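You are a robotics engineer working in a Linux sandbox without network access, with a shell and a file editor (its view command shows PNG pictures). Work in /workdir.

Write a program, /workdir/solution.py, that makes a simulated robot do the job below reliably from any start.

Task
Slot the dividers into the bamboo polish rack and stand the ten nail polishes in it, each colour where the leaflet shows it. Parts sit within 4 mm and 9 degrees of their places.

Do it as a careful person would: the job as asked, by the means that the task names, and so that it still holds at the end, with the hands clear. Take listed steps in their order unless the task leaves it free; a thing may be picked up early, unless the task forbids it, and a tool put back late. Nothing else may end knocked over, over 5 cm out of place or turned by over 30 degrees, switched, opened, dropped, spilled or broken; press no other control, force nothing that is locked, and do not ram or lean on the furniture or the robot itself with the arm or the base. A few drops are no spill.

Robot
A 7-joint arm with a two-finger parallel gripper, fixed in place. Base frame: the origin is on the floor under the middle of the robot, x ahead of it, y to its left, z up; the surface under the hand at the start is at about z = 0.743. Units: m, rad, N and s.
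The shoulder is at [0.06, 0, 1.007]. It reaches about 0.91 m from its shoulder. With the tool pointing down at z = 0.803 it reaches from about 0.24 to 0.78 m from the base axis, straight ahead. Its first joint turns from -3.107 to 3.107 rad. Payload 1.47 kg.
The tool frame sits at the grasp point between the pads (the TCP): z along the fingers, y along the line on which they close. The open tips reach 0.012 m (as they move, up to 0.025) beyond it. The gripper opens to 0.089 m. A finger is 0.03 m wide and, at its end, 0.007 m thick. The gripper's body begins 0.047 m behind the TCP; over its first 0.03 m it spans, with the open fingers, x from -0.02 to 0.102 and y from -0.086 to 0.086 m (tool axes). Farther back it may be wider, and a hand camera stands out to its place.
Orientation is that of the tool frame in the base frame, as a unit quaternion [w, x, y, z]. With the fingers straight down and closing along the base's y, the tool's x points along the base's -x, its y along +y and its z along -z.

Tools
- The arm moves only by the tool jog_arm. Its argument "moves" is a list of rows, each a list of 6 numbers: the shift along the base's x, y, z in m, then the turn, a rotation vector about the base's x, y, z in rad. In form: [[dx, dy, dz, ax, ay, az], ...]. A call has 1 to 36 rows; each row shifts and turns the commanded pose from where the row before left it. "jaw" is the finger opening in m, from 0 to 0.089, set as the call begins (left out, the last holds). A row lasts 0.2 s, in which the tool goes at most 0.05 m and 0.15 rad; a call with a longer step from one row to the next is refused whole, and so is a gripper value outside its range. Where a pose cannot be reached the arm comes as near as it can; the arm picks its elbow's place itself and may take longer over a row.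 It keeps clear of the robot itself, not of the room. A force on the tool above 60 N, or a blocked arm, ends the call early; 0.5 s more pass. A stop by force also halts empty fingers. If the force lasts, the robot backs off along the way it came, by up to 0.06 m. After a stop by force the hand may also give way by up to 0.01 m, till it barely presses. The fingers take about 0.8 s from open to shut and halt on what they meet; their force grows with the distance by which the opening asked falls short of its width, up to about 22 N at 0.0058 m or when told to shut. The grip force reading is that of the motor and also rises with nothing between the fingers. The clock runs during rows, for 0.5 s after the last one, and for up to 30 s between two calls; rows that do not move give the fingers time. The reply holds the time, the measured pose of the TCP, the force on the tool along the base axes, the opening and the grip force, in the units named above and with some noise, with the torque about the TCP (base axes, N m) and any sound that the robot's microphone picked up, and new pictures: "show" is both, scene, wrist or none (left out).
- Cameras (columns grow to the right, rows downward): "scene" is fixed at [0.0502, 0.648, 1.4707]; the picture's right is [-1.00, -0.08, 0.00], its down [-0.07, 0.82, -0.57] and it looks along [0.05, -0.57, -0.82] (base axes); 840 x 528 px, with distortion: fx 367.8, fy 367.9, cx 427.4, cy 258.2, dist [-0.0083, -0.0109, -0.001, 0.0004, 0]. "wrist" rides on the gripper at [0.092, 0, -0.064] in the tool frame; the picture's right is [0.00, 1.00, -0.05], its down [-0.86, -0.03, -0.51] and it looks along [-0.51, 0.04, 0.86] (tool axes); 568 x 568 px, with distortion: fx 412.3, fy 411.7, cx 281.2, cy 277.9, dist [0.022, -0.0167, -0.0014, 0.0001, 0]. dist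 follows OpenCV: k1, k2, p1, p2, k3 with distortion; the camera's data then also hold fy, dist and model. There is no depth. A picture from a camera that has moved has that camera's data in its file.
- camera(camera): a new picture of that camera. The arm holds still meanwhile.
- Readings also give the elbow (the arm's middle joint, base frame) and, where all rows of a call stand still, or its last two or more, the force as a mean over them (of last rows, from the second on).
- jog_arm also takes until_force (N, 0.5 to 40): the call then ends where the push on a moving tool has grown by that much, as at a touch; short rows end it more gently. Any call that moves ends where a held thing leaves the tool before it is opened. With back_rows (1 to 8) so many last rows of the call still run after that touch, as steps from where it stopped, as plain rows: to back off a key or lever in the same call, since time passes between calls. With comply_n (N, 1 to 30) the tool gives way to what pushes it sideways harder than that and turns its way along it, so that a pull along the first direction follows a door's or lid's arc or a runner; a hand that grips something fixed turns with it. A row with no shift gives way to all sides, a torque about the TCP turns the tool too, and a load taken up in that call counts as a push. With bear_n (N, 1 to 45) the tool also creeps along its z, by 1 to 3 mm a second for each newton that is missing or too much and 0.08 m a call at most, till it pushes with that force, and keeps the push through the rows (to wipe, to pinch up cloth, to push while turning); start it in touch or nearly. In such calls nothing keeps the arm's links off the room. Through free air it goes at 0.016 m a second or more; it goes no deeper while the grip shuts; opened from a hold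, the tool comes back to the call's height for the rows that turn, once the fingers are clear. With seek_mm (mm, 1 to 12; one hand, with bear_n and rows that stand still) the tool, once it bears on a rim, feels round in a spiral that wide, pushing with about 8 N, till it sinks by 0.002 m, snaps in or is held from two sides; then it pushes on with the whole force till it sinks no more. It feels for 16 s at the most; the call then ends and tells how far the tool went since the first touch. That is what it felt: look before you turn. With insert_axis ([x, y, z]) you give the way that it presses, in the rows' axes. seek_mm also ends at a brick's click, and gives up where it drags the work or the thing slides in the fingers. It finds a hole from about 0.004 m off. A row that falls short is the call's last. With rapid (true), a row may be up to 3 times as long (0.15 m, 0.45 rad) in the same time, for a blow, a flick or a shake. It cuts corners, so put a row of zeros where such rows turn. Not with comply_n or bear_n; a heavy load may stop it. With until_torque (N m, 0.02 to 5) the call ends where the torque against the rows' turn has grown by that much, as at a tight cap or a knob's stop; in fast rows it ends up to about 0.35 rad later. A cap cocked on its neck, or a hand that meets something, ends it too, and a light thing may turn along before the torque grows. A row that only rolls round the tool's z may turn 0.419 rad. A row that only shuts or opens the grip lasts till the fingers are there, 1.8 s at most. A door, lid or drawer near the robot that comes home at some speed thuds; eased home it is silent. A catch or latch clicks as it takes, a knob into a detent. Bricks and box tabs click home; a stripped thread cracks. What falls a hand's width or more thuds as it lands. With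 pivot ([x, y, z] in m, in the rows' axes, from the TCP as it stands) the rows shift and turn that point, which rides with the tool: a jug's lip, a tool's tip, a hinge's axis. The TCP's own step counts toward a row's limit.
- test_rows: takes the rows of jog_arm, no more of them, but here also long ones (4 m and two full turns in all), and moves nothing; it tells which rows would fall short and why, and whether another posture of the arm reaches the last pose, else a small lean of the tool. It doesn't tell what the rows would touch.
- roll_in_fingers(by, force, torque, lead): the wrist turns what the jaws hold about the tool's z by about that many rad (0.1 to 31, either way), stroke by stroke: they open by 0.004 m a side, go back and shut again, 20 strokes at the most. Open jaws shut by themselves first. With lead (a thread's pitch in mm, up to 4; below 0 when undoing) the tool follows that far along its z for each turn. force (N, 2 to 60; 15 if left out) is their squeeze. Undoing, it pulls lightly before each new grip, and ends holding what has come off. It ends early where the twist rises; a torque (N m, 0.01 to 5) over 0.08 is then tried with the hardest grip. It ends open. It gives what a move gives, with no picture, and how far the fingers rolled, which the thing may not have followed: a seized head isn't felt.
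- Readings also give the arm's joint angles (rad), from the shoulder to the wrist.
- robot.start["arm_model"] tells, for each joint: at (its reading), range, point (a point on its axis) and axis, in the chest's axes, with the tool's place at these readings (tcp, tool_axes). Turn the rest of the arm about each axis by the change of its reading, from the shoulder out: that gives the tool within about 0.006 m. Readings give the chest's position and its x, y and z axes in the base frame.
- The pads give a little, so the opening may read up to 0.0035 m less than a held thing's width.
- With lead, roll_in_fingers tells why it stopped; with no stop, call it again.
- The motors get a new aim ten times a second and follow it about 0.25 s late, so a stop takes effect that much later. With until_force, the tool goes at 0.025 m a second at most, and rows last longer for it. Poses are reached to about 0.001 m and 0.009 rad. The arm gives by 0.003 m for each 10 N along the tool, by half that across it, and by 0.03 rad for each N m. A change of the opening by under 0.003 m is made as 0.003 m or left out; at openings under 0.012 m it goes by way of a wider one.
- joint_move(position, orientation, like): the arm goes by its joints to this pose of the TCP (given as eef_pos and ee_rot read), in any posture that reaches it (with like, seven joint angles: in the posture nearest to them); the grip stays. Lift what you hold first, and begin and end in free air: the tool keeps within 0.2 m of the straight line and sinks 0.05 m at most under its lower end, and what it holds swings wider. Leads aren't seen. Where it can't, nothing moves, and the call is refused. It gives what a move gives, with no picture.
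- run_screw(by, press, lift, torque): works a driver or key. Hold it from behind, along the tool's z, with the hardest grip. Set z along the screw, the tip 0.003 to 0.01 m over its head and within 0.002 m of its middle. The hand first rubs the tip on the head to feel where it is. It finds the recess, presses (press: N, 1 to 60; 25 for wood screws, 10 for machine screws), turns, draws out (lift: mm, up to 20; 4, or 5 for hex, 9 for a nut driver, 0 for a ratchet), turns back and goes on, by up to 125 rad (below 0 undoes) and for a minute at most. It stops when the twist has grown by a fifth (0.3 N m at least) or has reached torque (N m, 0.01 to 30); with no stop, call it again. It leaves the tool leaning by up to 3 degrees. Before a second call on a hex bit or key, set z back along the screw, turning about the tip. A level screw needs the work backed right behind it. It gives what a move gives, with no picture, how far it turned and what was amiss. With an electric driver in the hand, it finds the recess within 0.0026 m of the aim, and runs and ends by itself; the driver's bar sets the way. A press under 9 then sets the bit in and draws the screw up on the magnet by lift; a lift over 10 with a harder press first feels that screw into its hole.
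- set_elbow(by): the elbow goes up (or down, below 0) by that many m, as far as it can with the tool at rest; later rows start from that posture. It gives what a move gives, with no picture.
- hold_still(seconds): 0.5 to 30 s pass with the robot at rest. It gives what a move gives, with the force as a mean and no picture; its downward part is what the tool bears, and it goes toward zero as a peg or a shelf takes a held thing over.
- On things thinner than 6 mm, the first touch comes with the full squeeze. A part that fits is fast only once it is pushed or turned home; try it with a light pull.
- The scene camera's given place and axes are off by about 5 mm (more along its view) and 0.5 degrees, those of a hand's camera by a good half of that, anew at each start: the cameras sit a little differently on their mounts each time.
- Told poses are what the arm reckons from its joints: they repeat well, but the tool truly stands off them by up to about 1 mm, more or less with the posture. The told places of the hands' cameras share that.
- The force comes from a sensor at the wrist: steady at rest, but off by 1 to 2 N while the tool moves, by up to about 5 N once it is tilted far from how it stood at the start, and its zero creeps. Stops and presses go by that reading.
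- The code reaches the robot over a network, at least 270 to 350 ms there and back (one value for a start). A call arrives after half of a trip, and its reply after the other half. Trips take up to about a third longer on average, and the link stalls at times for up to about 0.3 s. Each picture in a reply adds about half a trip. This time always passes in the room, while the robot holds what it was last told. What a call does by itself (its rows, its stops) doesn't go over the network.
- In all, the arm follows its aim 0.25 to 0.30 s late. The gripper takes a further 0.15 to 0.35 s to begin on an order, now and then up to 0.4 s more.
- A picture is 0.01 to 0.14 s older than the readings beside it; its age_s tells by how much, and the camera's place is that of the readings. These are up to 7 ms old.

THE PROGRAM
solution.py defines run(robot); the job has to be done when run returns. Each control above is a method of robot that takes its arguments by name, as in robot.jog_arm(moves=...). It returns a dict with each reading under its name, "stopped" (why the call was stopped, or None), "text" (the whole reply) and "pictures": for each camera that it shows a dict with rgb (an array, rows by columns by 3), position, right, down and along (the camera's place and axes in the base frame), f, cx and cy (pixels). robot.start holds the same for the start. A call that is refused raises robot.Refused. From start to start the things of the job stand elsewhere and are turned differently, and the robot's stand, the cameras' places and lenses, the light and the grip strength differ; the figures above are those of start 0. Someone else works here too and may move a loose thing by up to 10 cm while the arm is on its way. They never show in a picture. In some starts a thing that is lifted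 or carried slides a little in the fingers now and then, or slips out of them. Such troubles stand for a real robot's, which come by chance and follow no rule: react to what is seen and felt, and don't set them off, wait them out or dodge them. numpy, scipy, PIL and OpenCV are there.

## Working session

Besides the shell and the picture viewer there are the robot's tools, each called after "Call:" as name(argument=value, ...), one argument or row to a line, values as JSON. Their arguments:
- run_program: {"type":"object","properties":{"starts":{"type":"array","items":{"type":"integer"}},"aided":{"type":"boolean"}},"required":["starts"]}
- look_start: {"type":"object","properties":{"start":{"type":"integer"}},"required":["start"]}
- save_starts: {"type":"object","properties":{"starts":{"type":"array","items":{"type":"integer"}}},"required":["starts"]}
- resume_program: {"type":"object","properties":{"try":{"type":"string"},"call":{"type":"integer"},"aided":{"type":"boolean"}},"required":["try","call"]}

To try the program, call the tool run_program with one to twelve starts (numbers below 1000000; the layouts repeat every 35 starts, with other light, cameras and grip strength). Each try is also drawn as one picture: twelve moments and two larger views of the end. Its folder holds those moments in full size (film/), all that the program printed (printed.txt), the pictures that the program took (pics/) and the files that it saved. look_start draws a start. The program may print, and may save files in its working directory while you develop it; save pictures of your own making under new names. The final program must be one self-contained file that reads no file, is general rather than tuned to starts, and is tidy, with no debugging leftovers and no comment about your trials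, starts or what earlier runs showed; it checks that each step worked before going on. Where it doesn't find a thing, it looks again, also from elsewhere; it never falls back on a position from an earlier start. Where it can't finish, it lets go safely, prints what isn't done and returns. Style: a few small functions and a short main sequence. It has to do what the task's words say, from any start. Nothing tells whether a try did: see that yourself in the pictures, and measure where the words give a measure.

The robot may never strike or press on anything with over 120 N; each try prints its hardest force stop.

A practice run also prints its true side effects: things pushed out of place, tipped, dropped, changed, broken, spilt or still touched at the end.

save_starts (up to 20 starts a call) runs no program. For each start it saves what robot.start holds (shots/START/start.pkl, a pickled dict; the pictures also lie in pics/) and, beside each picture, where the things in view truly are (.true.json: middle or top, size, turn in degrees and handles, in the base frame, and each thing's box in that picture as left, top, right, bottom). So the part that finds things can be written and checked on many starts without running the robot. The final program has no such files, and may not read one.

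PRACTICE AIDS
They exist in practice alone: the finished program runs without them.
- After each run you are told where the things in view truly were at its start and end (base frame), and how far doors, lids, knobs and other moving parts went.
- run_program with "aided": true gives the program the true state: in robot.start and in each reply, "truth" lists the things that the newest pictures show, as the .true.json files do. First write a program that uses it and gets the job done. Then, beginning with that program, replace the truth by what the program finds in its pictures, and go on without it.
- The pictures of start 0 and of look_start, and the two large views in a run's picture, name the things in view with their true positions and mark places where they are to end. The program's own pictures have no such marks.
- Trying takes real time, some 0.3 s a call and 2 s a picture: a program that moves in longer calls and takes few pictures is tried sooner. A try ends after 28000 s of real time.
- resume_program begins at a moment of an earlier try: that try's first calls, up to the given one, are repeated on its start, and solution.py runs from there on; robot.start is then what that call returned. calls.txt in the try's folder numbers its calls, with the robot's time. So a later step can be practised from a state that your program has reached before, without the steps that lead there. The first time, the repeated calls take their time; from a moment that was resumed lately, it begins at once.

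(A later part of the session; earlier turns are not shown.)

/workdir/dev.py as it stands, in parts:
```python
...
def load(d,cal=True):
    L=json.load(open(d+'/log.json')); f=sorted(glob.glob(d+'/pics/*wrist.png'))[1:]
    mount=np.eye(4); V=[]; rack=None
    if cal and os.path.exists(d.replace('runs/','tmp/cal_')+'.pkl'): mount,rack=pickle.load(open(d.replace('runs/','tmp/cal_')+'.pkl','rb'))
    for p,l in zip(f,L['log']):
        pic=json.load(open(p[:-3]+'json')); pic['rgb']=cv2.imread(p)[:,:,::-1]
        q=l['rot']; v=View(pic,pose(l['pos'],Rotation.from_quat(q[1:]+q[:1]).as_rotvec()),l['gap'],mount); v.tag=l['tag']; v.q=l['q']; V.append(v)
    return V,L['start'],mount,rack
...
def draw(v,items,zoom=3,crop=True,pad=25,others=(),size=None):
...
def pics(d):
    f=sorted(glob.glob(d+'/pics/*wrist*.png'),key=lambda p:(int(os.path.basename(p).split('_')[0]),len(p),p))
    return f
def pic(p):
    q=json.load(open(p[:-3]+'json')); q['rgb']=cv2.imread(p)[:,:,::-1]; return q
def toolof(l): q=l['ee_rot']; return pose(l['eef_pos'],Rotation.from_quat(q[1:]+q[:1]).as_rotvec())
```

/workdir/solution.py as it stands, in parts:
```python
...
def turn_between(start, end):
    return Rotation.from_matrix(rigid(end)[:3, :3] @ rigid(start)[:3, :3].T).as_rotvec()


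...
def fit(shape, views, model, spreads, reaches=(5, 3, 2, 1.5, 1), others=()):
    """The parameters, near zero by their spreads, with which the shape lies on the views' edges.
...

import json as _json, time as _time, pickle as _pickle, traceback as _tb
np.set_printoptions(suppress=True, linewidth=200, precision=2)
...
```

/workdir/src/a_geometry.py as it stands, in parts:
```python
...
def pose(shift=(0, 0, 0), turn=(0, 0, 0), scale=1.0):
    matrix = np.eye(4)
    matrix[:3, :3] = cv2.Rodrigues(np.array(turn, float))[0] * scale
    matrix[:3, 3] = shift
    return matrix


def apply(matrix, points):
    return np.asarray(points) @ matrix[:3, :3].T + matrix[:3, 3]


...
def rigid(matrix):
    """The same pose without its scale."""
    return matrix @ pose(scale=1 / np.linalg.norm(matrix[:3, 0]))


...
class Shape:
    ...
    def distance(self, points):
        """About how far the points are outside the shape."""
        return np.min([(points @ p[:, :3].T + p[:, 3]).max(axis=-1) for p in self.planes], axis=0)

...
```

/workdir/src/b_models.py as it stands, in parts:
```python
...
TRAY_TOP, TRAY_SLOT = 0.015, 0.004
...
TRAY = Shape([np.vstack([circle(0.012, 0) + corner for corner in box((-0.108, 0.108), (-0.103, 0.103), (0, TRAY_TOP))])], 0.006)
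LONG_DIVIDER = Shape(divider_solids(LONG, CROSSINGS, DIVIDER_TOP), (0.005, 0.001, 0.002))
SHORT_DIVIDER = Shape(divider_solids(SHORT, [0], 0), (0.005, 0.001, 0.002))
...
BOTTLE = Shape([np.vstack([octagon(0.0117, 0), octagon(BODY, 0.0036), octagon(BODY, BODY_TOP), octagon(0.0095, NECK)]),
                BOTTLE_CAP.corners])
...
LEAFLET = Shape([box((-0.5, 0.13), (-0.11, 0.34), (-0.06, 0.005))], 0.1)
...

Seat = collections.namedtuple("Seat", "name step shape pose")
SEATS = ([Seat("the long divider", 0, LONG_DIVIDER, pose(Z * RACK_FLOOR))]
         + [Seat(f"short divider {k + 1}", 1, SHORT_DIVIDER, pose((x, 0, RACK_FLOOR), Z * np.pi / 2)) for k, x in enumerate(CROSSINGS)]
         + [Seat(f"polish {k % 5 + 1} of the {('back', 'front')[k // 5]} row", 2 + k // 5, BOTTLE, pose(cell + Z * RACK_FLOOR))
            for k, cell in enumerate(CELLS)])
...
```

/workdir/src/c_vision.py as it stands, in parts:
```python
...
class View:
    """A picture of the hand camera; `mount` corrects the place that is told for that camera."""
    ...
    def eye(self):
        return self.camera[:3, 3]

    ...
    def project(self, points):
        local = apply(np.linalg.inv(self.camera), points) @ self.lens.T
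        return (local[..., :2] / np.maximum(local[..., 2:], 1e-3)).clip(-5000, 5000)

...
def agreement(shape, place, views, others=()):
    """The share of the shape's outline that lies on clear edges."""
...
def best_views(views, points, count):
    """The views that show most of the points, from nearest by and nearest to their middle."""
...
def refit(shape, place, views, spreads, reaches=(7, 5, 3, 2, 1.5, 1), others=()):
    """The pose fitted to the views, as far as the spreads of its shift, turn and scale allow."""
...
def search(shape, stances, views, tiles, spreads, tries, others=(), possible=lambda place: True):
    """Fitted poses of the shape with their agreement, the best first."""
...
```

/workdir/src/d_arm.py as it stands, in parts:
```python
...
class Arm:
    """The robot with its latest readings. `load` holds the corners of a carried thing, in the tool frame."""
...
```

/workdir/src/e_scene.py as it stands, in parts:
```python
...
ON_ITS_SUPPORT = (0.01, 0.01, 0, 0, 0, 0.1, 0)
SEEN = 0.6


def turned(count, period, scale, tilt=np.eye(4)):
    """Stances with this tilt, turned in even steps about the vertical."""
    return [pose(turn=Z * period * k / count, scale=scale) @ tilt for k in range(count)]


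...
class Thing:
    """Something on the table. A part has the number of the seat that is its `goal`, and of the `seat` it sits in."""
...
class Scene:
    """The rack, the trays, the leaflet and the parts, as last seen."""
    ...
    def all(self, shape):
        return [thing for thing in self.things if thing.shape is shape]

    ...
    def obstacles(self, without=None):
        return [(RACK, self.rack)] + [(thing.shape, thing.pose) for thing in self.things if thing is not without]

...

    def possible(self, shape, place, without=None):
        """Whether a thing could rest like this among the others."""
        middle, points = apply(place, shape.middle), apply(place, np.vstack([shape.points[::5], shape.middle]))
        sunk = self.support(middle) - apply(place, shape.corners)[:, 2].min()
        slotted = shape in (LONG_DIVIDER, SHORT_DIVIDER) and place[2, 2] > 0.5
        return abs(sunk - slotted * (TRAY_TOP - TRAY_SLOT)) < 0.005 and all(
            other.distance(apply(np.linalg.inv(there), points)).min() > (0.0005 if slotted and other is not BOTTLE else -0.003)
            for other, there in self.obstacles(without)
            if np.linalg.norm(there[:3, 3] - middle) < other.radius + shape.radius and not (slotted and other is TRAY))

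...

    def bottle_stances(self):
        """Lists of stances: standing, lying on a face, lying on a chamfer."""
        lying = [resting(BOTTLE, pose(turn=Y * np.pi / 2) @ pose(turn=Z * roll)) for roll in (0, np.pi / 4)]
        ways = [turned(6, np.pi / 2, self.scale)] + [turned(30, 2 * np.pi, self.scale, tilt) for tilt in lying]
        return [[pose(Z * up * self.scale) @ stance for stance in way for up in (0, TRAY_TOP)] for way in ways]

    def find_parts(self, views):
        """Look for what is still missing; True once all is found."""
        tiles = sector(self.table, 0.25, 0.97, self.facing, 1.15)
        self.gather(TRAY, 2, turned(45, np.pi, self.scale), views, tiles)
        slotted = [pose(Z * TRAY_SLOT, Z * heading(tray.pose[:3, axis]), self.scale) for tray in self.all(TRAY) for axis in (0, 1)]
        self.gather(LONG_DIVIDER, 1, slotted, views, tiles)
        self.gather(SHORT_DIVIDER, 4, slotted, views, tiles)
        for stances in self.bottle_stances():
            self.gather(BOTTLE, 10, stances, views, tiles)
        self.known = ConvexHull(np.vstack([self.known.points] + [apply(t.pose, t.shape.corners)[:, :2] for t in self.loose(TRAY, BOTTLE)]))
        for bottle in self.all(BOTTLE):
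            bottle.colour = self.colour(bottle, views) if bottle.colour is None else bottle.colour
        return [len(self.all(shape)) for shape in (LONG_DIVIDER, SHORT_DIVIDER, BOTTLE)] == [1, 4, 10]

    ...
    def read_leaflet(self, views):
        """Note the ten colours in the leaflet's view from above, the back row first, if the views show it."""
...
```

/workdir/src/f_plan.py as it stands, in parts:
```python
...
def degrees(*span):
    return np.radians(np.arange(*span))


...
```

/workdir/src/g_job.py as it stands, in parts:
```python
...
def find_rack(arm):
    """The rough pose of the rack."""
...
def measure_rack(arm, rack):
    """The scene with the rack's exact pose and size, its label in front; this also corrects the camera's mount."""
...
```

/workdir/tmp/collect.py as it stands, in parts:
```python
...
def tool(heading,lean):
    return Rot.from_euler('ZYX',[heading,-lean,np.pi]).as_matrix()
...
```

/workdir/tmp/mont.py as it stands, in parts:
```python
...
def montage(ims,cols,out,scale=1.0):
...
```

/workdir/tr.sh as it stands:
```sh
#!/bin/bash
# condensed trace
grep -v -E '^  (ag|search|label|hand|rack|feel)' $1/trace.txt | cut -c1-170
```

View /workdir/runs/012_start148/film.png

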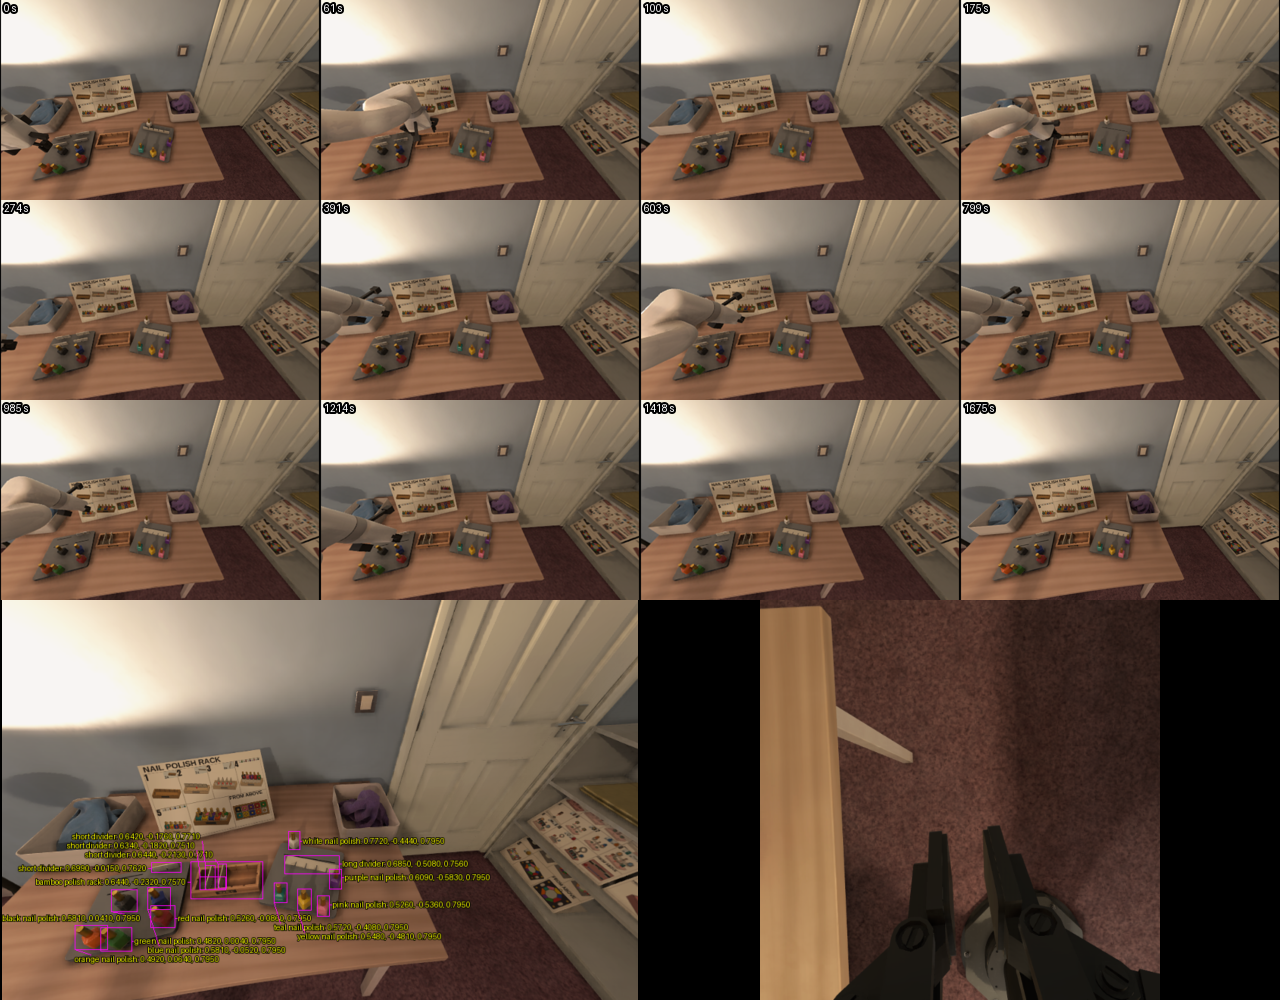

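```bash
cd /workdir && cat >> dev.py <<'E'
def calls(d):
    J=json.load(open(d+'/calls.json')); f=iter(pics(d)[1:])
    for i,l in enumerate(J['log']):
        l['n']=i+1
        if l['pic']: l['file']=next(f)
    return J
def show(d,lo,hi,cols=3,scale=.75,step=1):
    L=[l for l in calls(d)['log'] if lo<=l['n']<=hi and l['pic']][::step]; ims=[]
    for l in L:
        im=cv2.imread(l['file']); cv2.putText(im,str(l['n']),(5,25),0,.8,(0,255,255),2); ims.append(im)
    montage(ims,cols,'/workdir/tmp/m.jpg',scale)
def listing(d,lo,hi):
    for l in calls(d)['log'][lo-1:hi]:
        print(l['n'],l['call'],l.get('rows'),{k:v for k,v in l.get('args',{}).items() if k in('jaw','until_force')},*[np.array(l[k]) for k in ('eef_pos','ft_force','moment','finger_gap','grip_force') if k in l],(l.get('stopped') or '')[:40])
E
cat tmp/mont.py; python3 -c "
exec(open('dev.py').read())
np.set_printoptions(precision=4)
show('runs/012_start148',82,106); listing('runs/012_start148',82,104)"
```

```text
import sys,cv2,numpy as np
def montage(ims,cols,out,scale=1.0):
    h=max(i.shape[0] for i in ims); w=max(i.shape[1] for i in ims)
    rows=(len(ims)+cols-1)//cols
    M=np.zeros((rows*h,cols*w,3),np.uint8)
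    for k,i in enumerate(ims):
        if i.ndim==2: i=np.dstack([i]*3)
        M[k//cols*h:k//cols*h+i.shape[0],k%cols*w:k%cols*w+i.shape[1]]=i
    if scale!=1: M=cv2.resize(M,None,fx=scale,fy=scale,interpolation=cv2.INTER_AREA if scale<1 else cv2.INTER_CUBIC)
    cv2.imwrite(out,M)
if __name__=='__main__':
    montage([cv2.imread(f) for f in sys.argv[4:]],int(sys.argv[2]),sys.argv[1],float(sys.argv[3]))
82 jog_arm 1 {'jaw': 0.015073221424948319} [ 0.3051 -0.5825  1.0222] [-0.2  0.1  0.3] [ 0.01 -0.02  0.01] 0.0153 0.1 
83 joint_move 0 {} [ 0.692  -0.4187  0.9055] [-0.4  0.4  0.3] [-0.01 -0.05  0.02] 0.0153 0.0 
84 jog_arm 2 {} [ 0.6921 -0.4196  0.9007] [-0.1  0.2  0. ] [-0.02 -0.02  0.01] 0.0153 0.1 
85 camera 0 {} 
86 jog_arm 4 {} [ 0.7061 -0.4239  0.8316] [ 0.  -0.1 -0.2] [ 0.01 -0.01 -0.01] 0.0153 0.1 
87 camera 0 {} 
88 jog_arm 1 {} [ 0.7073 -0.424   0.8286] [-0.1 -0.4  0.2] [ 0.06 -0.01  0.01] 0.0153 0.1 
89 jog_arm 13 {'until_force': 5.0} [ 0.7155 -0.4255  0.7928] [-0.5  0.1  0. ] [ 0.   -0.06  0.03] 0.0153 0.1 
90 jog_arm 1 {'jaw': 0.0} [ 0.7152 -0.4256  0.7934] [ 1.4 -1.3  0.6] [-0.01  0.26  0.25] 0.0048 25.9 
91 jog_arm 4 {} [ 0.7131 -0.426   0.8112] [-2.3 -0.5 -2.9] [0.31 0.22 0.06] 0.0036 25.0 
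92 jog_arm 6 {} [ 0.7063 -0.421   0.9254] [ 0.   0.2 -0.4] [-0.01  0.   -0.01] 0.0033 25.2 
93 joint_move 0 {} [ 0.6389 -0.1428  0.9299] [-0.1  0.  -0.2] [ 0.03 -0.01  0.02] 0.0033 24.3 
94 jog_arm 1 {} [ 0.6395 -0.1436  0.9294] [-0.4 -0.2  0.1] [ 0.07 -0.04  0.04] 0.0033 25.1 
95 camera 0 {} 
96 jog_arm 5 {} [ 0.6401 -0.1433  0.8489] [ 0.1 -0.2 -0.3] [ 0.05  0.02 -0.01] 0.0033 24.8 
97 camera 0 {} 
98 jog_arm 1 {} [ 0.6398 -0.1446  0.8458] [ 0.3 -0.1  1. ] [-0.21 -0.05  0.05] 0.0033 25.4 
99 jog_arm 17 {'until_force': 4.0} [ 0.6399 -0.1433  0.8224] [-0.3  0.2  2.1] [-0.27 -0.04  0.01] 0.0033 24.8 stopped in row 11: the force on the tool
100 jog_arm 2 {} [ 0.6389 -0.1434  0.8484] [-0.2  0.  -0.3] [ 0.02 -0.02  0.01] 0.0033 25.1 
101 camera 0 {} 
102 jog_arm 1 {} [ 0.6401 -0.1423  0.8452] [ 0.2  0.5 -0.1] [-0.03  0.02 -0.02] 0.0033 24.7 
103 jog_arm 16 {'until_force': 4.0} [ 0.6403 -0.1418  0.8225] [0.  0.  0.7] [ 0.05 -0.03  0.01] 0.0033 24.8 stopped in row 11: the force on the tool
104 jog_arm 2 {} [ 0.6392 -0.1435  0.8489] [-0.1  0.4 -0.1] [-0.01 -0.01  0.01] 0.0033 24.9 
```

View /workdir/tmp/m.jpg

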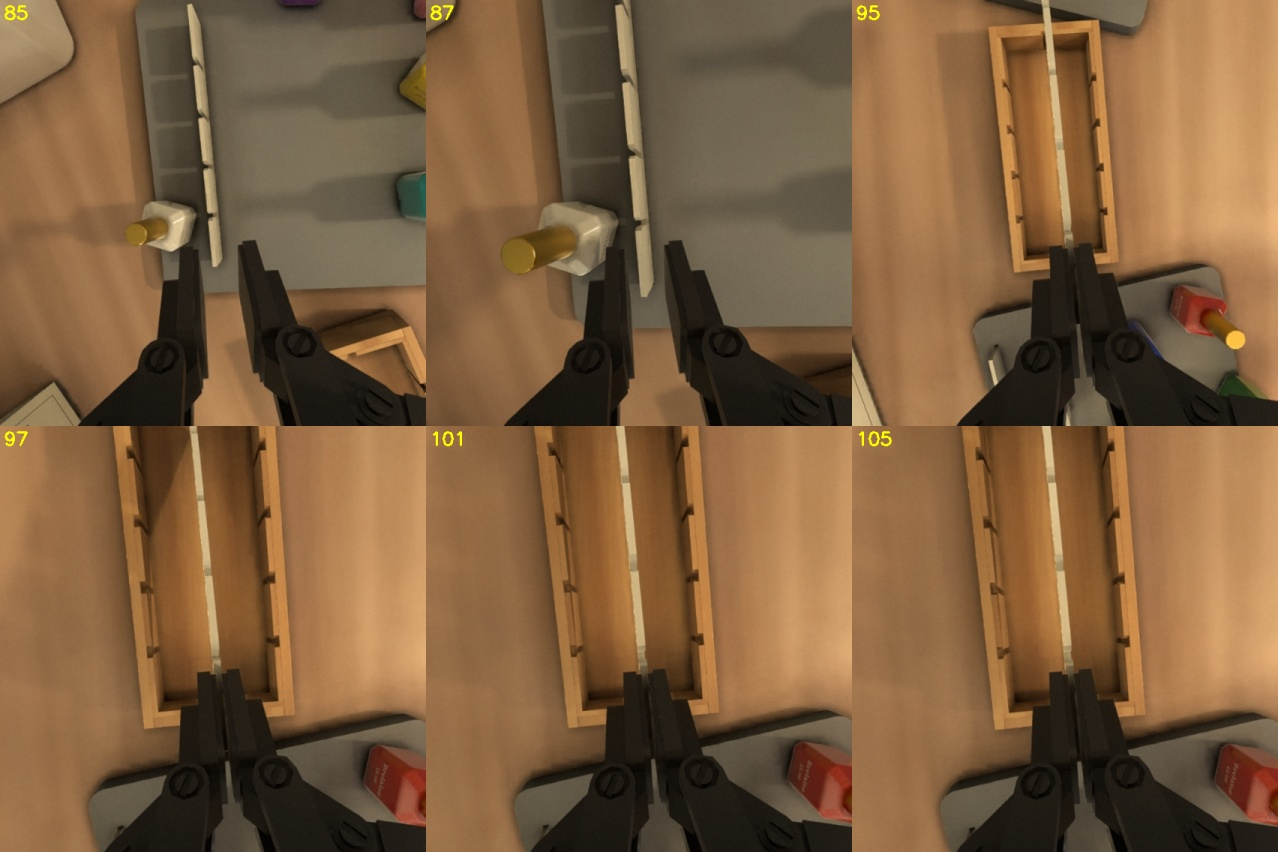

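```bash
cd /workdir && python3 -c "
exec(open('dev.py').read())
np.set_printoptions(precision=4)
listing('runs/012_start141',92,100)
L=[l for l in calls('runs/012_start141')['log'] if l['pic'] and 90<l['n']<150]
ims=[]
for l in L:
    v=View(pic(l['file']),np.eye(4),.01,np.eye(4)); p=v.project(np.array([.703,.232,.765]))
    if (p>100).all() and (p<468).all():
        x,y=p.astype(int); ims.append(cv2.resize(v.rgb[y-100:y+100,x-100:x+100,::-1],None,fx=2,fy=2,interpolation=cv2.INTER_CUBIC))
montage(ims[:6],3,'tmp/m.jpg')
"; grep -E '^ *9[78]\b' runs/012_start141/calls.txt | cut -c1-400; grep -B3 -A3 'TROUBLE' runs/012_start171/trace.txt
```

```text
92 jog_arm 4 {} [0.6768 0.2546 0.8306] [0.  0.2 0.6] [-0.02 -0.02 -0.01] 0.0148 0.1 
93 camera 0 {} 
94 jog_arm 1 {} [0.6766 0.2553 0.8257] [ 0.   0.6 -0.3] [-0.06 -0.02  0.  ] 0.0148 0.1 
95 jog_arm 12 {'until_force': 5.0} [0.6765 0.2548 0.7901] [0.  0.2 0.2] [-0.01  0.    0.  ] 0.0148 0.0 
96 jog_arm 1 {'jaw': 0.0} [0.6765 0.2548 0.7902] [0.  0.3 0.1] [-0.02 -0.01  0.01] 0.0027 24.9 
97 jog_arm 5 {} [0.6775 0.256  0.8106] [ 0.   0.2 -0.3] [-0.02  0.   -0.01] 0.0027 25.7 
98 jog_arm 6 {} [0.6772 0.2556 0.8874] [ 0.2  0.2 -0.2] [-0.02  0.01  0.  ] 0.0 22.2 stopped in row 5: the held thing left th
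99 jog_arm 1 {} [0.6767 0.2552 0.8974] [-0.2  0.1 -0.2] [-0.01 -0.03  0.  ] 0.0 22.2 
100 joint_move 0 {} [0.4368 0.2871 0.9334] [-0.1  0.1  0.3] [ 0.   -0.01  0.  ] 0.0 22.4 
97 171.6 s jog_arm
98 173.4 s jog_arm
411 ASIDE goal 12 [ 0.68 -0.07] cost 2.85 w 14 lean 30>60 up 0 1
  ag pick BOTTL 0.77
  ag pick BOTTL 0.04
417 TROUBLE a part is not where it was
418 STOCK
  ag follow_rack RACK 0.78
  ag follow_rack RACK 0.78
```

View /workdir/tmp/m.jpg

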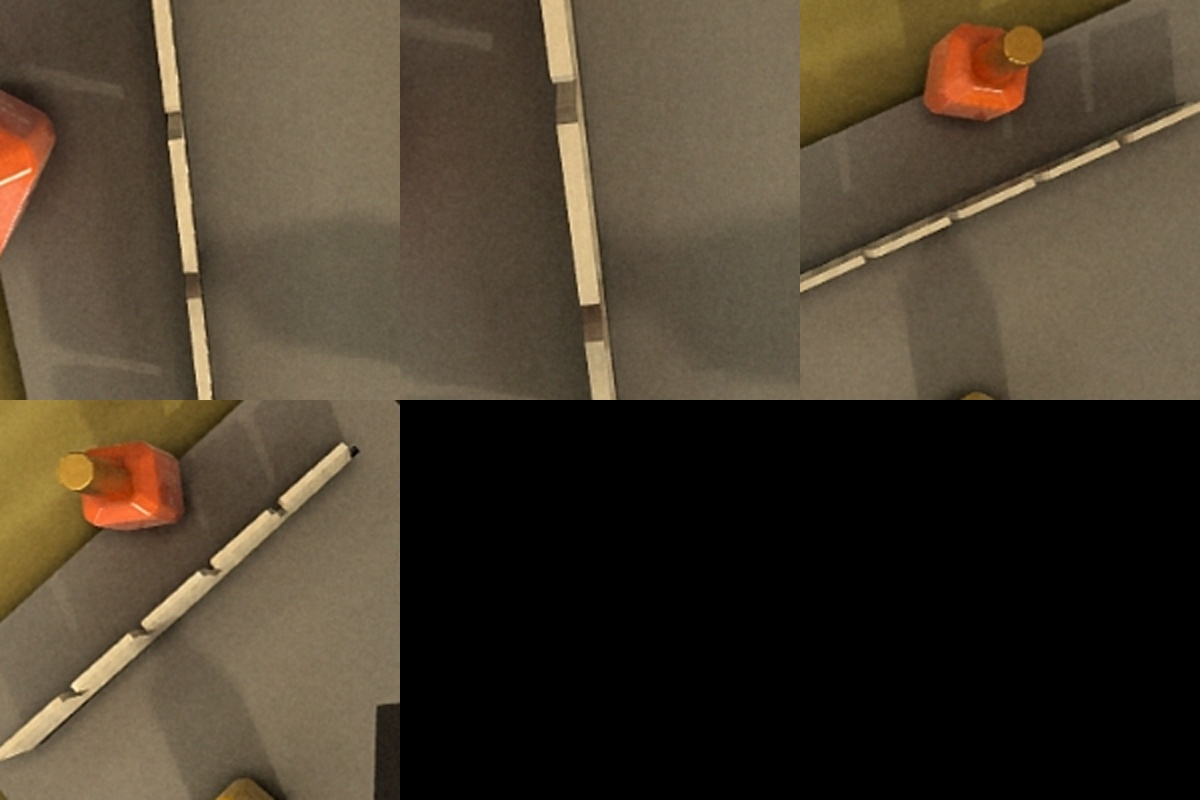

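```bash
cd /workdir && cat >> dev.py <<'E'
import re
def runviews(d,lo,hi,mount):
    V=[];last=None
    for l in calls(d)['log']:
        if 'eef_pos' in l: last=l
        if l['pic'] and lo<l['n']<=hi:
            v=View(pic(l['file']),toolof(last),last['finger_gap'],mount); v.n=l['n']; v.truth=l.get('truth'); V.append(v)
    return V
class Replay:
    class Refused(Exception): pass
    def __init__(s,d): J=calls(d); s.start=J['start']; s.L=J['log']; s.k=0
    def __getattr__(s,name):
        def call(**k):
            l=s.L[s.k]; s.k+=1; assert l['call']==name,(s.k,name,l['call'])
            if 'refused' in l: raise s.Refused(l['refused'])
            return dict(l,pictures={'wrist':pic(l['file'])} if l['pic'] else {})
        return call
def base(d):
    "mount, scene (rack + leaflet) of a run"
    if os.path.exists(d+'/cal.pkl'): m,R,P,W=pickle.load(open(d+'/cal.pkl','rb'))
    else:
        arm=Arm(Replay(d)); sc=measure_rack(arm,find_rack(arm)); read_leaflet(arm,sc)
        m,R,P,W=arm.mount,sc.rack,sc.things[0].pose,sc.wanted; pickle.dump((m,R,P,W),open(d+'/cal.pkl','wb'))
    sc=Scene(R); sc.things.append(Thing(LEAFLET,P)); sc.wanted=W
    return m,sc
E
cat > tmp/t10.py <<'E'
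exec(open('/workdir/dev.py').read())
for s in (141,148,171): base('runs/012_start%d'%s)
d='runs/012_start140'; m,sc=base(d); V=runviews(d,39,87,m)
p=pose((.305,.379,sc.table+TRAY_TOP*sc.scale),Z*np.radians(3),sc.scale)
near=best_views(V,apply(p,BOTTLE.corners),4); q=refit(BOTTLE,p,near,ON_ITS_SUPPORT)
print([v.n for v in near],agreement(BOTTLE,q,near),[agreement(BOTTLE,q,[v]) for v in near],(q-p)[:3,3])
print(sc.find_parts(V),[t.pose[:3,3] for t in sc.things], sc.possible(BOTTLE,q))
montage([draw(v,[(BOTTLE,q)],size=300) for v in near]+[cv2.resize(v.rgb[:,:,::-1],(300,300)) for v in V[4:]],4,'tmp/m.jpg')
E
python3 tmp/t10.py
```

```text
[66, 63, 60, 45] 0.8107614147713479 [np.float64(0.774545238109847), np.float64(0.8125341500072378), np.float64(0.7767562389349404), np.float64(0.6626685907624708)] [0.    0.001 0.   ]
False [array([0.805, 0.442, 0.802]), array([0.666, 0.147, 0.742]), array([0.344, 0.49 , 0.742]), array([0.709, 0.193, 0.746]), array([0.445, 0.531, 0.746]), array([0.362, 0.597, 0.746]), array([0.332, 0.559, 0.746]), array([0.415, 0.493, 0.746]), array([0.356, 0.436, 0.756]), array([0.267, 0.51 , 0.756]), array([0.738, 0.001, 0.742]), array([0.263, 0.431, 0.756]), array([0.741, 0.257, 0.742]), array([0.617, 0.192, 0.756]), array([0.682, 0.101, 0.756]), array([0.221, 0.484, 0.756]), array([0.537, 0.065, 0.742])] True
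```

View /workdir/tmp/m.jpg

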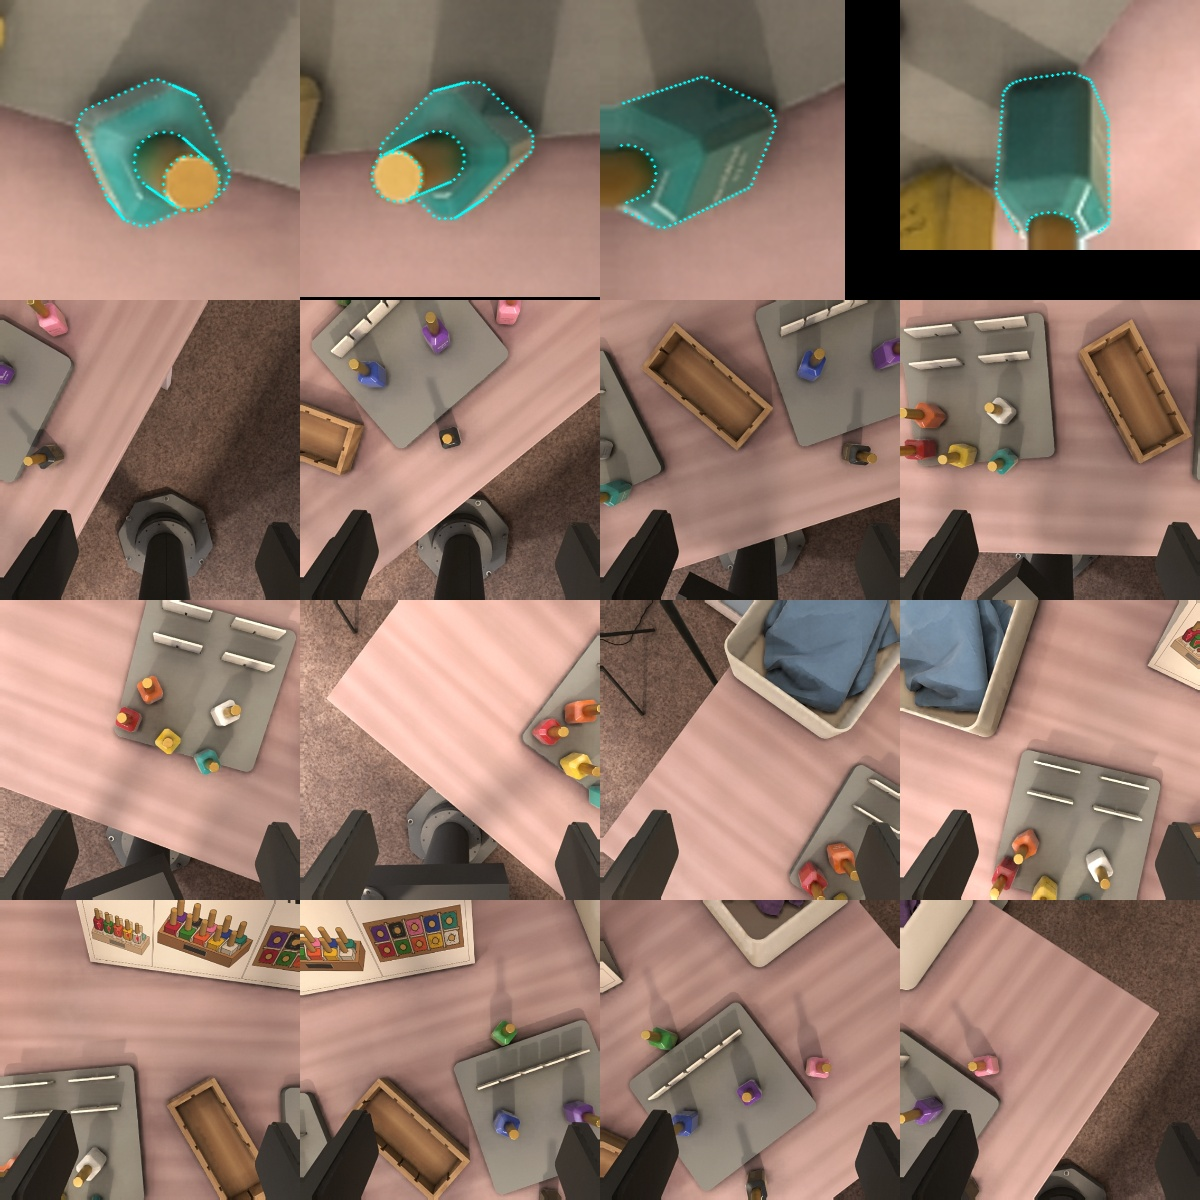

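```bash
cd /workdir && python3 - <<'E'
import re
p='src/e_scene.py'; s=open(p).read()
a=s.index('    def possible('); b=s.index('    def bottle_stances(')
s=s[:a]+'''    def possible(self, shape, place):
        """Whether a thing could be like this: resting on something, and not inside anything."""
        points = apply(place, np.vstack([shape.points[::5], shape.corners, shape.middle]))
        slotted = shape in DIVIDERS and abs(place[2, 1]) < 0.3
        gaps = [points[:, 2].min() - self.table]
        for other, there in self.obstacles():
            if np.linalg.norm((there - place)[:3, 3]) < other.radius + shape.radius:
                gap = other.distance(apply(np.linalg.inv(there), points + Z * (TRAY_TOP - TRAY_SLOT) * (slotted and other is TRAY))).min()
                gaps.append(gap - 0.004 * (shape in DIVIDERS and other in DIVIDERS))
        return -0.004 < min(gaps) < 0.005

    def missing(self, shape):
        return KIT[shape] - len(self.all(shape))

    def gather(self, shapes, stances, views, tiles):
        """Add missing things of these shapes that the views show."""
        found = []
        for shape in filter(self.missing, shapes):
            possible, others = functools.partial(self.possible, shape), self.obstacles()
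            for score, place in search(shape, stances, views, tiles, ON_ITS_SUPPORT, 12 + 4 * self.missing(shape), others, possible):
                found.append((score, shape, place))
                if 0.4 < score < 0.78 and shape is not TRAY:
                    near = best_views(views, apply(place, shape.corners), 4)
                    tilted = refit(shape, place, near, ANY_WAY, (7, 5, 4, 3, 2, 1.5, 1), others)
                    found.append((agreement(shape, tilted, near, others) - 0.08, shape, tilted))
        for score, shape, place in sorted(found, key=lambda entry: -entry[0]):
            if score > SEEN and self.missing(shape) and self.possible(shape, place):
                self.things.append(Thing(shape, place))

'''+s[b:]
s=s.replace('''        self.gather(TRAY, 2, turned(45, np.pi, self.scale), views, tiles)''','''        self.gather([TRAY], turned(45, np.pi, self.scale), views, tiles)''')
s=s.replace('''        self.gather(LONG_DIVIDER, 1, slotted, views, tiles)
        self.gather(SHORT_DIVIDER, 4, slotted, views, tiles)
''','''        self.gather(DIVIDERS, slotted, views, tiles)
''')
s=s.replace("self.gather(BOTTLE, 10, stances, views, tiles)","self.gather([BOTTLE], stances, views, tiles)")
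s=s.replace("return [len(self.all(shape)) for shape in (LONG_DIVIDER, SHORT_DIVIDER, BOTTLE)] == [1, 4, 10]","return not any(self.missing(seat.shape) for seat in SEATS)")
s=s.replace("SEEN = 0.6\n","ANY_WAY = (0.005, 0.005, 0.005, 0.1, 0.1, 0.1, 0)\nSEEN = 0.6\n")
open(p,'w').write(s)
p='src/b_models.py'; s=open(p).read()
s=s.replace('''Seat = collections''','''DIVIDERS = (LONG_DIVIDER, SHORT_DIVIDER)
KIT = {TRAY: 2, LONG_DIVIDER: 1, SHORT_DIVIDER: 4, BOTTLE: 10}
Seat = collections''')
open(p,'w').write(s)
E
cat > tmp/t10.py <<'E'
exec(open('/workdir/dev.py').read())
names={v:k[:2] for k,v in globals().items() if isinstance(v,Shape)}
for d,lo,hi in [('runs/012_start140',39,87),('runs/012_start141',99,147),('runs/012_start148',139,187)]:
    m,sc=base(d); V=runviews(d,lo,hi,m); t0=time.time()
    print(sc.find_parts(V),time.time()-t0)
    for t in sc.things[1:]:
        near=best_views(V,apply(t.pose,t.shape.corners),4)
        print(' ',names[t.shape],apply(t.pose,t.shape.middle),'%.1f %.2f'%(np.degrees(np.arccos(min(1,rigid(t.pose)[2,2]))),agreement(t.shape,t.pose,near,sc.obstacles(t))),end='')
    print()
E
python3 tmp/t10.py
```

```text
True 15.10718059539795
  TR [0.666 0.147 0.749] 0.0 0.84  TR [0.344 0.49  0.749] 0.0 0.80  SH [0.445 0.531 0.763] 0.0 0.89  SH [0.362 0.597 0.763] 0.0 0.89  SH [0.332 0.559 0.763] 0.0 0.85  SH [0.415 0.493 0.763] 0.0 0.84  LO [0.709 0.193 0.763] 0.0 0.82  BO [0.356 0.436 0.794] 0.0 0.92  BO [0.267 0.51  0.794] 0.0 0.90  BO [0.738 0.001 0.78 ] 0.0 0.87  BO [0.263 0.431 0.794] 0.0 0.87  BO [0.741 0.257 0.78 ] 0.0 0.86  BO [0.617 0.192 0.794] 0.0 0.85  BO [0.682 0.101 0.794] 0.0 0.83  BO [0.221 0.484 0.794] 0.0 0.85  BO [0.305 0.38  0.794] 0.0 0.82  BO [0.537 0.065 0.78 ] 0.0 0.75
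True 14.319324016571045
  TR [0.294 0.499 0.745] 0.0 0.90  TR [0.661 0.183 0.745] 0.0 0.83  SH [0.34  0.601 0.76 ] 0.0 0.90  SH [0.405 0.513 0.76 ] 0.0 0.88  SH [0.3   0.571 0.76 ] 0.0 0.83  SH [0.365 0.484 0.76 ] 0.0 0.83  LO [0.702 0.233 0.765] 3.3 0.83  BO [0.269 0.474 0.791] 0.0 0.89  BO [0.74  0.017 0.776] 0.0 0.88  BO [0.221 0.455 0.791] 0.0 0.87  BO [0.612 0.199 0.791] 0.0 0.87  BO [0.348 0.427 0.791] 0.0 0.85  BO [0.172 0.505 0.791] 0.0 0.85  BO [0.532 0.082 0.776] 0.0 0.85  BO [0.249 0.373 0.791] 0.0 0.85  BO [0.746 0.257 0.791] 0.0 0.84  BO [0.584 0.041 0.776] 0.0 0.79
True 13.314946174621582
  TR [0.59  0.023 0.746] 0.0 0.86  TR [ 0.647 -0.483  0.746] 0.0 0.83  SH [0.68  0.096 0.761] 0.0 0.86  SH [ 0.699 -0.015  0.761] 0.0 0.85  SH [0.629 0.087 0.761] 0.0 0.81  SH [ 0.649 -0.024  0.761] 0.0 0.81  LO [0.727 0.503 0.761] 0.0 0.62  BO [ 0.771 -0.443  0.794] 0.0 0.87  BO [ 0.526 -0.085  0.794] 0.0 0.85  BO [ 0.609 -0.583  0.794] 0.0 0.84  BO [ 0.526 -0.536  0.794] 0.0 0.86  BO [0.492 0.065 0.794] 0.0 0.82  BO [ 0.571 -0.407  0.794] 0.0 0.82  BO [ 0.547 -0.481  0.794] 0.0 0.80  BO [ 0.581 -0.051  0.794] 0.0 0.79  BO [0.482 0.005 0.794] 0.0 0.79  BO [0.581 0.041 0.794] 0.0 0.73
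```

```bash
cd /workdir && grep -n "SEEN\|def missing\|def gather" src/*.py && ls runs | tail -5
```

```text
src/e_scene.py:5:SEEN = 0.6
src/e_scene.py:107:    def missing(self, shape):
src/e_scene.py:110:    def gather(self, shapes, stances, views, tiles):
src/e_scene.py:122:            if score > SEEN and self.missing(shape) and self.possible(shape, place):
src/g_job.py:28:                if score > SEEN:
011_start120
012_start140
012_start141
012_start148
012_start171
```

```bash
cd /workdir && cat > tmp/rec.py <<'E'
exec(open('/workdir/dev.py').read())
out=[]
for d in sys.argv[2:]:
    src=open(d+'/solution.py').read(); src=src[:src.index('import json as _json')]
    g={}; exec(src,g); R=Replay(d); oc=g['View'].cover
    def cover(v,solids,place,margin):
        for k in ('LONG_DIVIDER','SHORT_DIVIDER'):
            if solids is g[k].solids: out.append((d,R.k,k,np.linalg.inv(v.tool)@place))
        if solids is g['BOTTLE'].solids or (R.k>131 and '148' in d): raise KeyError
        oc(v,solids,place,margin)
    g['View'].cover=cover
    try: g['run'](R)
    except KeyError: pass
pickle.dump(out,open(sys.argv[1],'wb')); print(len(out))
E
python3 tmp/rec.py tmp/h1.pkl runs/012_start148 runs/012_start171 & python3 tmp/rec.py tmp/h2.pkl runs/012_start140; wait
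cat > tmp/t11.py <<'E'
exec(open('/workdir/dev.py').read())
def seen_in_hand(view, shape, held):
    def fitted(start):
        def model(x, _):
            return view.tool @ pose(x[:3] + Z * 0.018, Y * x[3]) @ pose(-Z * 0.018) @ start @ pose(turn=Z * x[4]), view.camera
        return model(fit(shape, [view], model, (0.001, 0.001, 0.002, 0.02, 0.01), (8, 5, 3, 2, 1.5)), view)[0]
    poses = [fitted(held @ pose(-Z * slide)) for slide in (0, 0.003, 0.006)]
    print([round(agreement(shape,p,[view]),2) for p in [view.tool@held]+poses],end=' ')
    best = max(poses, key=lambda place: agreement(shape, place, [view]))
    return np.linalg.inv(view.tool) @ best
ims=[]
np.set_printoptions(precision=1,legacy='1.25')
for d,n,k,h in pickle.load(open('tmp/h1.pkl','rb'))+pickle.load(open('tmp/h2.pkl','rb')):
    m,sc=base(d); v=runviews(d,n-1,n,m)[0]; S=globals()[k]
    r=seen_in_hand(v,S,h); print(d[-3:],n,k[:2],apply(h,S.middle)[0].round(3),apply(v.tool@r-v.tool@h,S.middle)@rigid(v.tool@h)[:3,:3]*1000,np.degrees(turn_between(h,r)))
    if (d[-3:],n) in [('148',95),('148',97),('171',94),('171',115),('171',117),('140',172),('140',174),('140',193),('140',195),('171',96)]: ims.append(draw(v,[(S,v.tool@h)],size=400))
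montage(ims[:6],3,'tmp/m.jpg')
E
python3 tmp/t11.py
```

```text
20
10
[0.34, 0.75, 0.76, 0.76] 148 95 LO 0.058 [-0.1 -0.5 -7.8] [ 0.2 -0.5 -0.3]
[0.7, 0.73, 0.74, 0.74] 148 97 LO 0.058 [-0.   0.1 -7.7] [ 0.1 -0.7 -0.2]
[0.14, 0.76, 0.77, 0.74] 148 101 LO 0.058 [ 1.4 -0.8 -4. ] [ 0.1 -0.8 -0.1]
[0.39, 0.75, 0.76, 0.75] 148 105 LO 0.058 [ 0.9 -0.4 -4.2] [ 0.  -0.8 -0. ]
[0.28, 0.75, 0.77, 0.77] 148 109 LO 0.058 [ 1.1 -0.5 -7.8] [ 0.  -2.4 -0. ]
[0.62, 0.75, 0.76, 0.77] 148 113 LO 0.058 [ 0.7 -0.  -8.2] [-0.  -1.3  0. ]
[0.19, 0.76, 0.76, 0.76] 148 117 LO 0.058 [ 1.  -0.6 -8.2] [ 0.  -1.3 -0. ]
[0.53, 0.76, 0.76, 0.77] 148 121 LO 0.058 [ 0.7 -0.3 -3.5] [ 0.   0.7 -0. ]
[0.57, 0.75, 0.75, 0.76] 148 125 LO 0.058 [ 0.9 -0.1 -8.5] [-0.  -1.5  0. ]
[0.35, 0.75, 0.77, 0.77] 148 129 LO 0.058 [ 1.2 -0.4 -7.9] [ 0.  -2.5 -0. ]
[0.46, 0.73, 0.73, 0.72] 171 95 LO -0.002 [-0.4  0.1  0.6] [ 0.1  0.5 -0.4]
[0.42, 0.73, 0.73, 0.72] 171 97 LO -0.002 [-0.5  0.   0.7] [ 0.1  0.6 -0.4]
[0.39, 0.7, 0.7, 0.59] 171 116 SH 0.022 [1.3 0.3 1. ] [-0.   1.1 -0.2]
[0.14, 0.75, 0.74, 0.65] 171 118 SH 0.022 [-0.8  0.7  1.8] [ 0.  -1.9  0.2]
[0.64, 0.73, 0.73, 0.73] 171 137 SH 0.022 [ 1.3  0.1 -1.4] [-0.   2.3 -0.2]
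[0.3, 0.76, 0.75, 0.74] 171 139 SH 0.022 [-0.3  0.5  0.9] [ 0.  -1.8  0.2]
[0.51, 0.59, 0.59, 0.55] 171 158 SH 0.022 [ 0.1 -0.9 -1. ] [-0.3  1.8 -1.7]
[0.64, 0.75, 0.73, 0.71] 171 160 SH 0.022 [-1.2  0.2  1.5] [ 0.  -2.   0.3]
[0.65, 0.69, 0.69, 0.6] 171 179 SH 0.022 [-0.3 -0.1  1.1] [-0.   0.9 -0. ]
[0.38, 0.77, 0.76, 0.72] 171 181 SH 0.022 [ 1.  -0.4  1.7] [ 0.1 -1.5  0.3]
[0.6, 0.86, 0.86, 0.87] 140 173 LO -0.0 [-1.1  0.3 -0.9] [-0.   1.3 -0.1]
[0.43, 0.86, 0.87, 0.87] 140 175 LO -0.0 [-0.8 -0.2 -1.3] [-0.   1.4 -0.1]
[0.71, 0.78, 0.74, 0.68] 140 194 SH 0.022 [-1.1 -0.1  0.8] [ 0.  -1.9  0.2]
[0.56, 0.81, 0.8, 0.79] 140 196 SH 0.022 [-0.9 -0.2  1.2] [ 0.  -1.9  0.2]
[0.71, 0.78, 0.74, 0.67] 140 215 SH 0.022 [1. 0. 1.] [ 0.  -1.8  0.2]
[0.65, 0.78, 0.77, 0.64] 140 217 SH 0.022 [0.8 0.  1.8] [ 0.  -1.7  0.3]
[0.19, 0.77, 0.77, 0.7] 140 236 SH 0.029 [1.4 0.6 2.3] [-0.   1.4 -0.1]
[0.56, 0.79, 0.77, 0.75] 140 238 SH 0.029 [-0.3 -0.2  2.3] [ 0.  -1.6  0.1]
[0.67, 0.74, 0.71, 0.65] 140 257 SH 0.022 [-0.8  0.2  0.4] [ 0.1 -1.8  0.4]
[0.65, 0.79, 0.78, 0.76] 140 259 SH 0.022 [-0.2 -0.1  1.1] [ 0.  -2.1  0.1]
```

```bash
cd /workdir && cat > tmp/t12.py <<'E'
exec(open('/workdir/dev.py').read())
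np.set_printoptions(precision=2)
def cam(p):
    q=json.load(open(p[:-3]+'json')); return pose(q['position'],Rotation.from_matrix(np.column_stack([q[k] for k in('right','down','along')])).as_rotvec()),q
for d in ['runs/012_start148','runs/012_start140']:
    J=calls(d); c0,q=cam(pics(d)[0]); rel=np.linalg.inv(c0)@toolof(J['start']); E={}
    if '148' in d: print(q)
    for a,l in zip(J['log'],J['log'][1:]):
        if l['pic']:
            t=cam(l['file'])[0]@rel; e=np.r_[(t-toolof(a))[:3,3]*1000,turn_between(toolof(a),t)*1000]
            E.setdefault(min(a['rows'],3),[]).append(e)
            if '148' in d and 84<l['n']<130: print(l['n'],a['rows'],e,t[:3,3]*1000,a['ee_rot'])
    for k in E: print(k,len(E[k]),np.mean(E[k],0),np.std(E[k],0))
E
python3 tmp/t12.py
```

```text
{'position': [0.3692, -0.0649, 1.1166], 'right': [0.0526, 0.9952, 0.0825], 'down': [0.8329, -0.0893, 0.5461], 'along': [0.5509, 0.04, -0.8336], 'f': 406.7, 'cx': 291.6, 'cy': 291.1, 'fy': 405.8, 'dist': [0.0163, -0.0027, -0.0005, -0.0021, 0], 'model': 'radial', 'age_s': 0.035}
85 2 [-0.16  0.23 -0.4   1.83 -0.37  1.76] [ 691.94 -419.37  900.3 ] [-0.141, -0.558, 0.783, -0.235]
87 4 [-0.13  0.43  0.58  2.57 -1.18  1.63] [ 705.97 -423.47  832.18] [-0.144, -0.561, 0.78, -0.236]
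95 1 [-0.24  0.02 -0.21  2.53 -1.14  2.92] [ 639.26 -143.58  929.19] [0.18, 0.7, -0.666, 0.186]
97 5 [-0.73  0.06 -0.03  3.23  0.36  2.37] [ 639.37 -143.24  848.87] [0.176, 0.702, -0.664, 0.19]
101 2 [ 0.2   0.52  0.13  2.68 -0.46  2.62] [ 639.1  -142.88  848.53] [0.176, 0.701, -0.667, 0.183]
105 2 [ 0.04 -0.03 -0.09  2.78  0.58  1.21] [ 639.24 -143.53  848.81] [0.179, 0.7, -0.665, 0.188]
109 2 [ 0.13 -0.14  0.44  1.87 -0.63  3.04] [ 639.93 -143.24  848.84] [0.172, 0.701, -0.667, 0.184]
113 2 [-0.18 -0.31  0.31  1.46  0.28  1.36] [ 639.72 -142.71  849.01] [0.176, 0.702, -0.665, 0.184]
117 2 [ 0.21 -0.07  0.11  1.57 -0.77  1.7 ] [ 639.11 -142.97  847.81] [0.179, 0.702, -0.664, 0.186]
121 2 [-0.16  0.35 -0.34  2.9  -0.37  1.07] [ 639.64 -143.15  848.16] [0.181, 0.7, -0.666, 0.183]
125 2 [-0.14 -0.17 -0.09  2.8   0.64  1.05] [ 639.66 -143.27  848.51] [0.177, 0.7, -0.667, 0.184]
129 2 [ 0.   -0.01 -0.    1.26 -0.14  2.73] [ 639.4  -144.01  849.2 ] [0.179, 0.702, -0.664, 0.186]
1 316 [-0.15  0.12  0.01  2.39  1.61  1.56] [0.19 0.23 0.22 1.29 1.42 0.87]
2 9 [-0.01  0.04  0.01  2.13 -0.14  1.84] [0.15 0.25 0.26 0.62 0.49 0.72]
3 10 [-0.21  0.1   0.19  3.2   0.38  1.46] [0.27 0.27 0.28 0.34 1.68 1.07]
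1 103 [ 0.02 -0.03 -0.06  0.94 -0.16  0.92] [0.24 0.25 0.21 0.77 0.93 1.  ]
3 30 [-0.17 -0.16 -0.3   0.48  0.17  0.83] [0.2  0.16 0.38 0.94 0.75 0.71]
```

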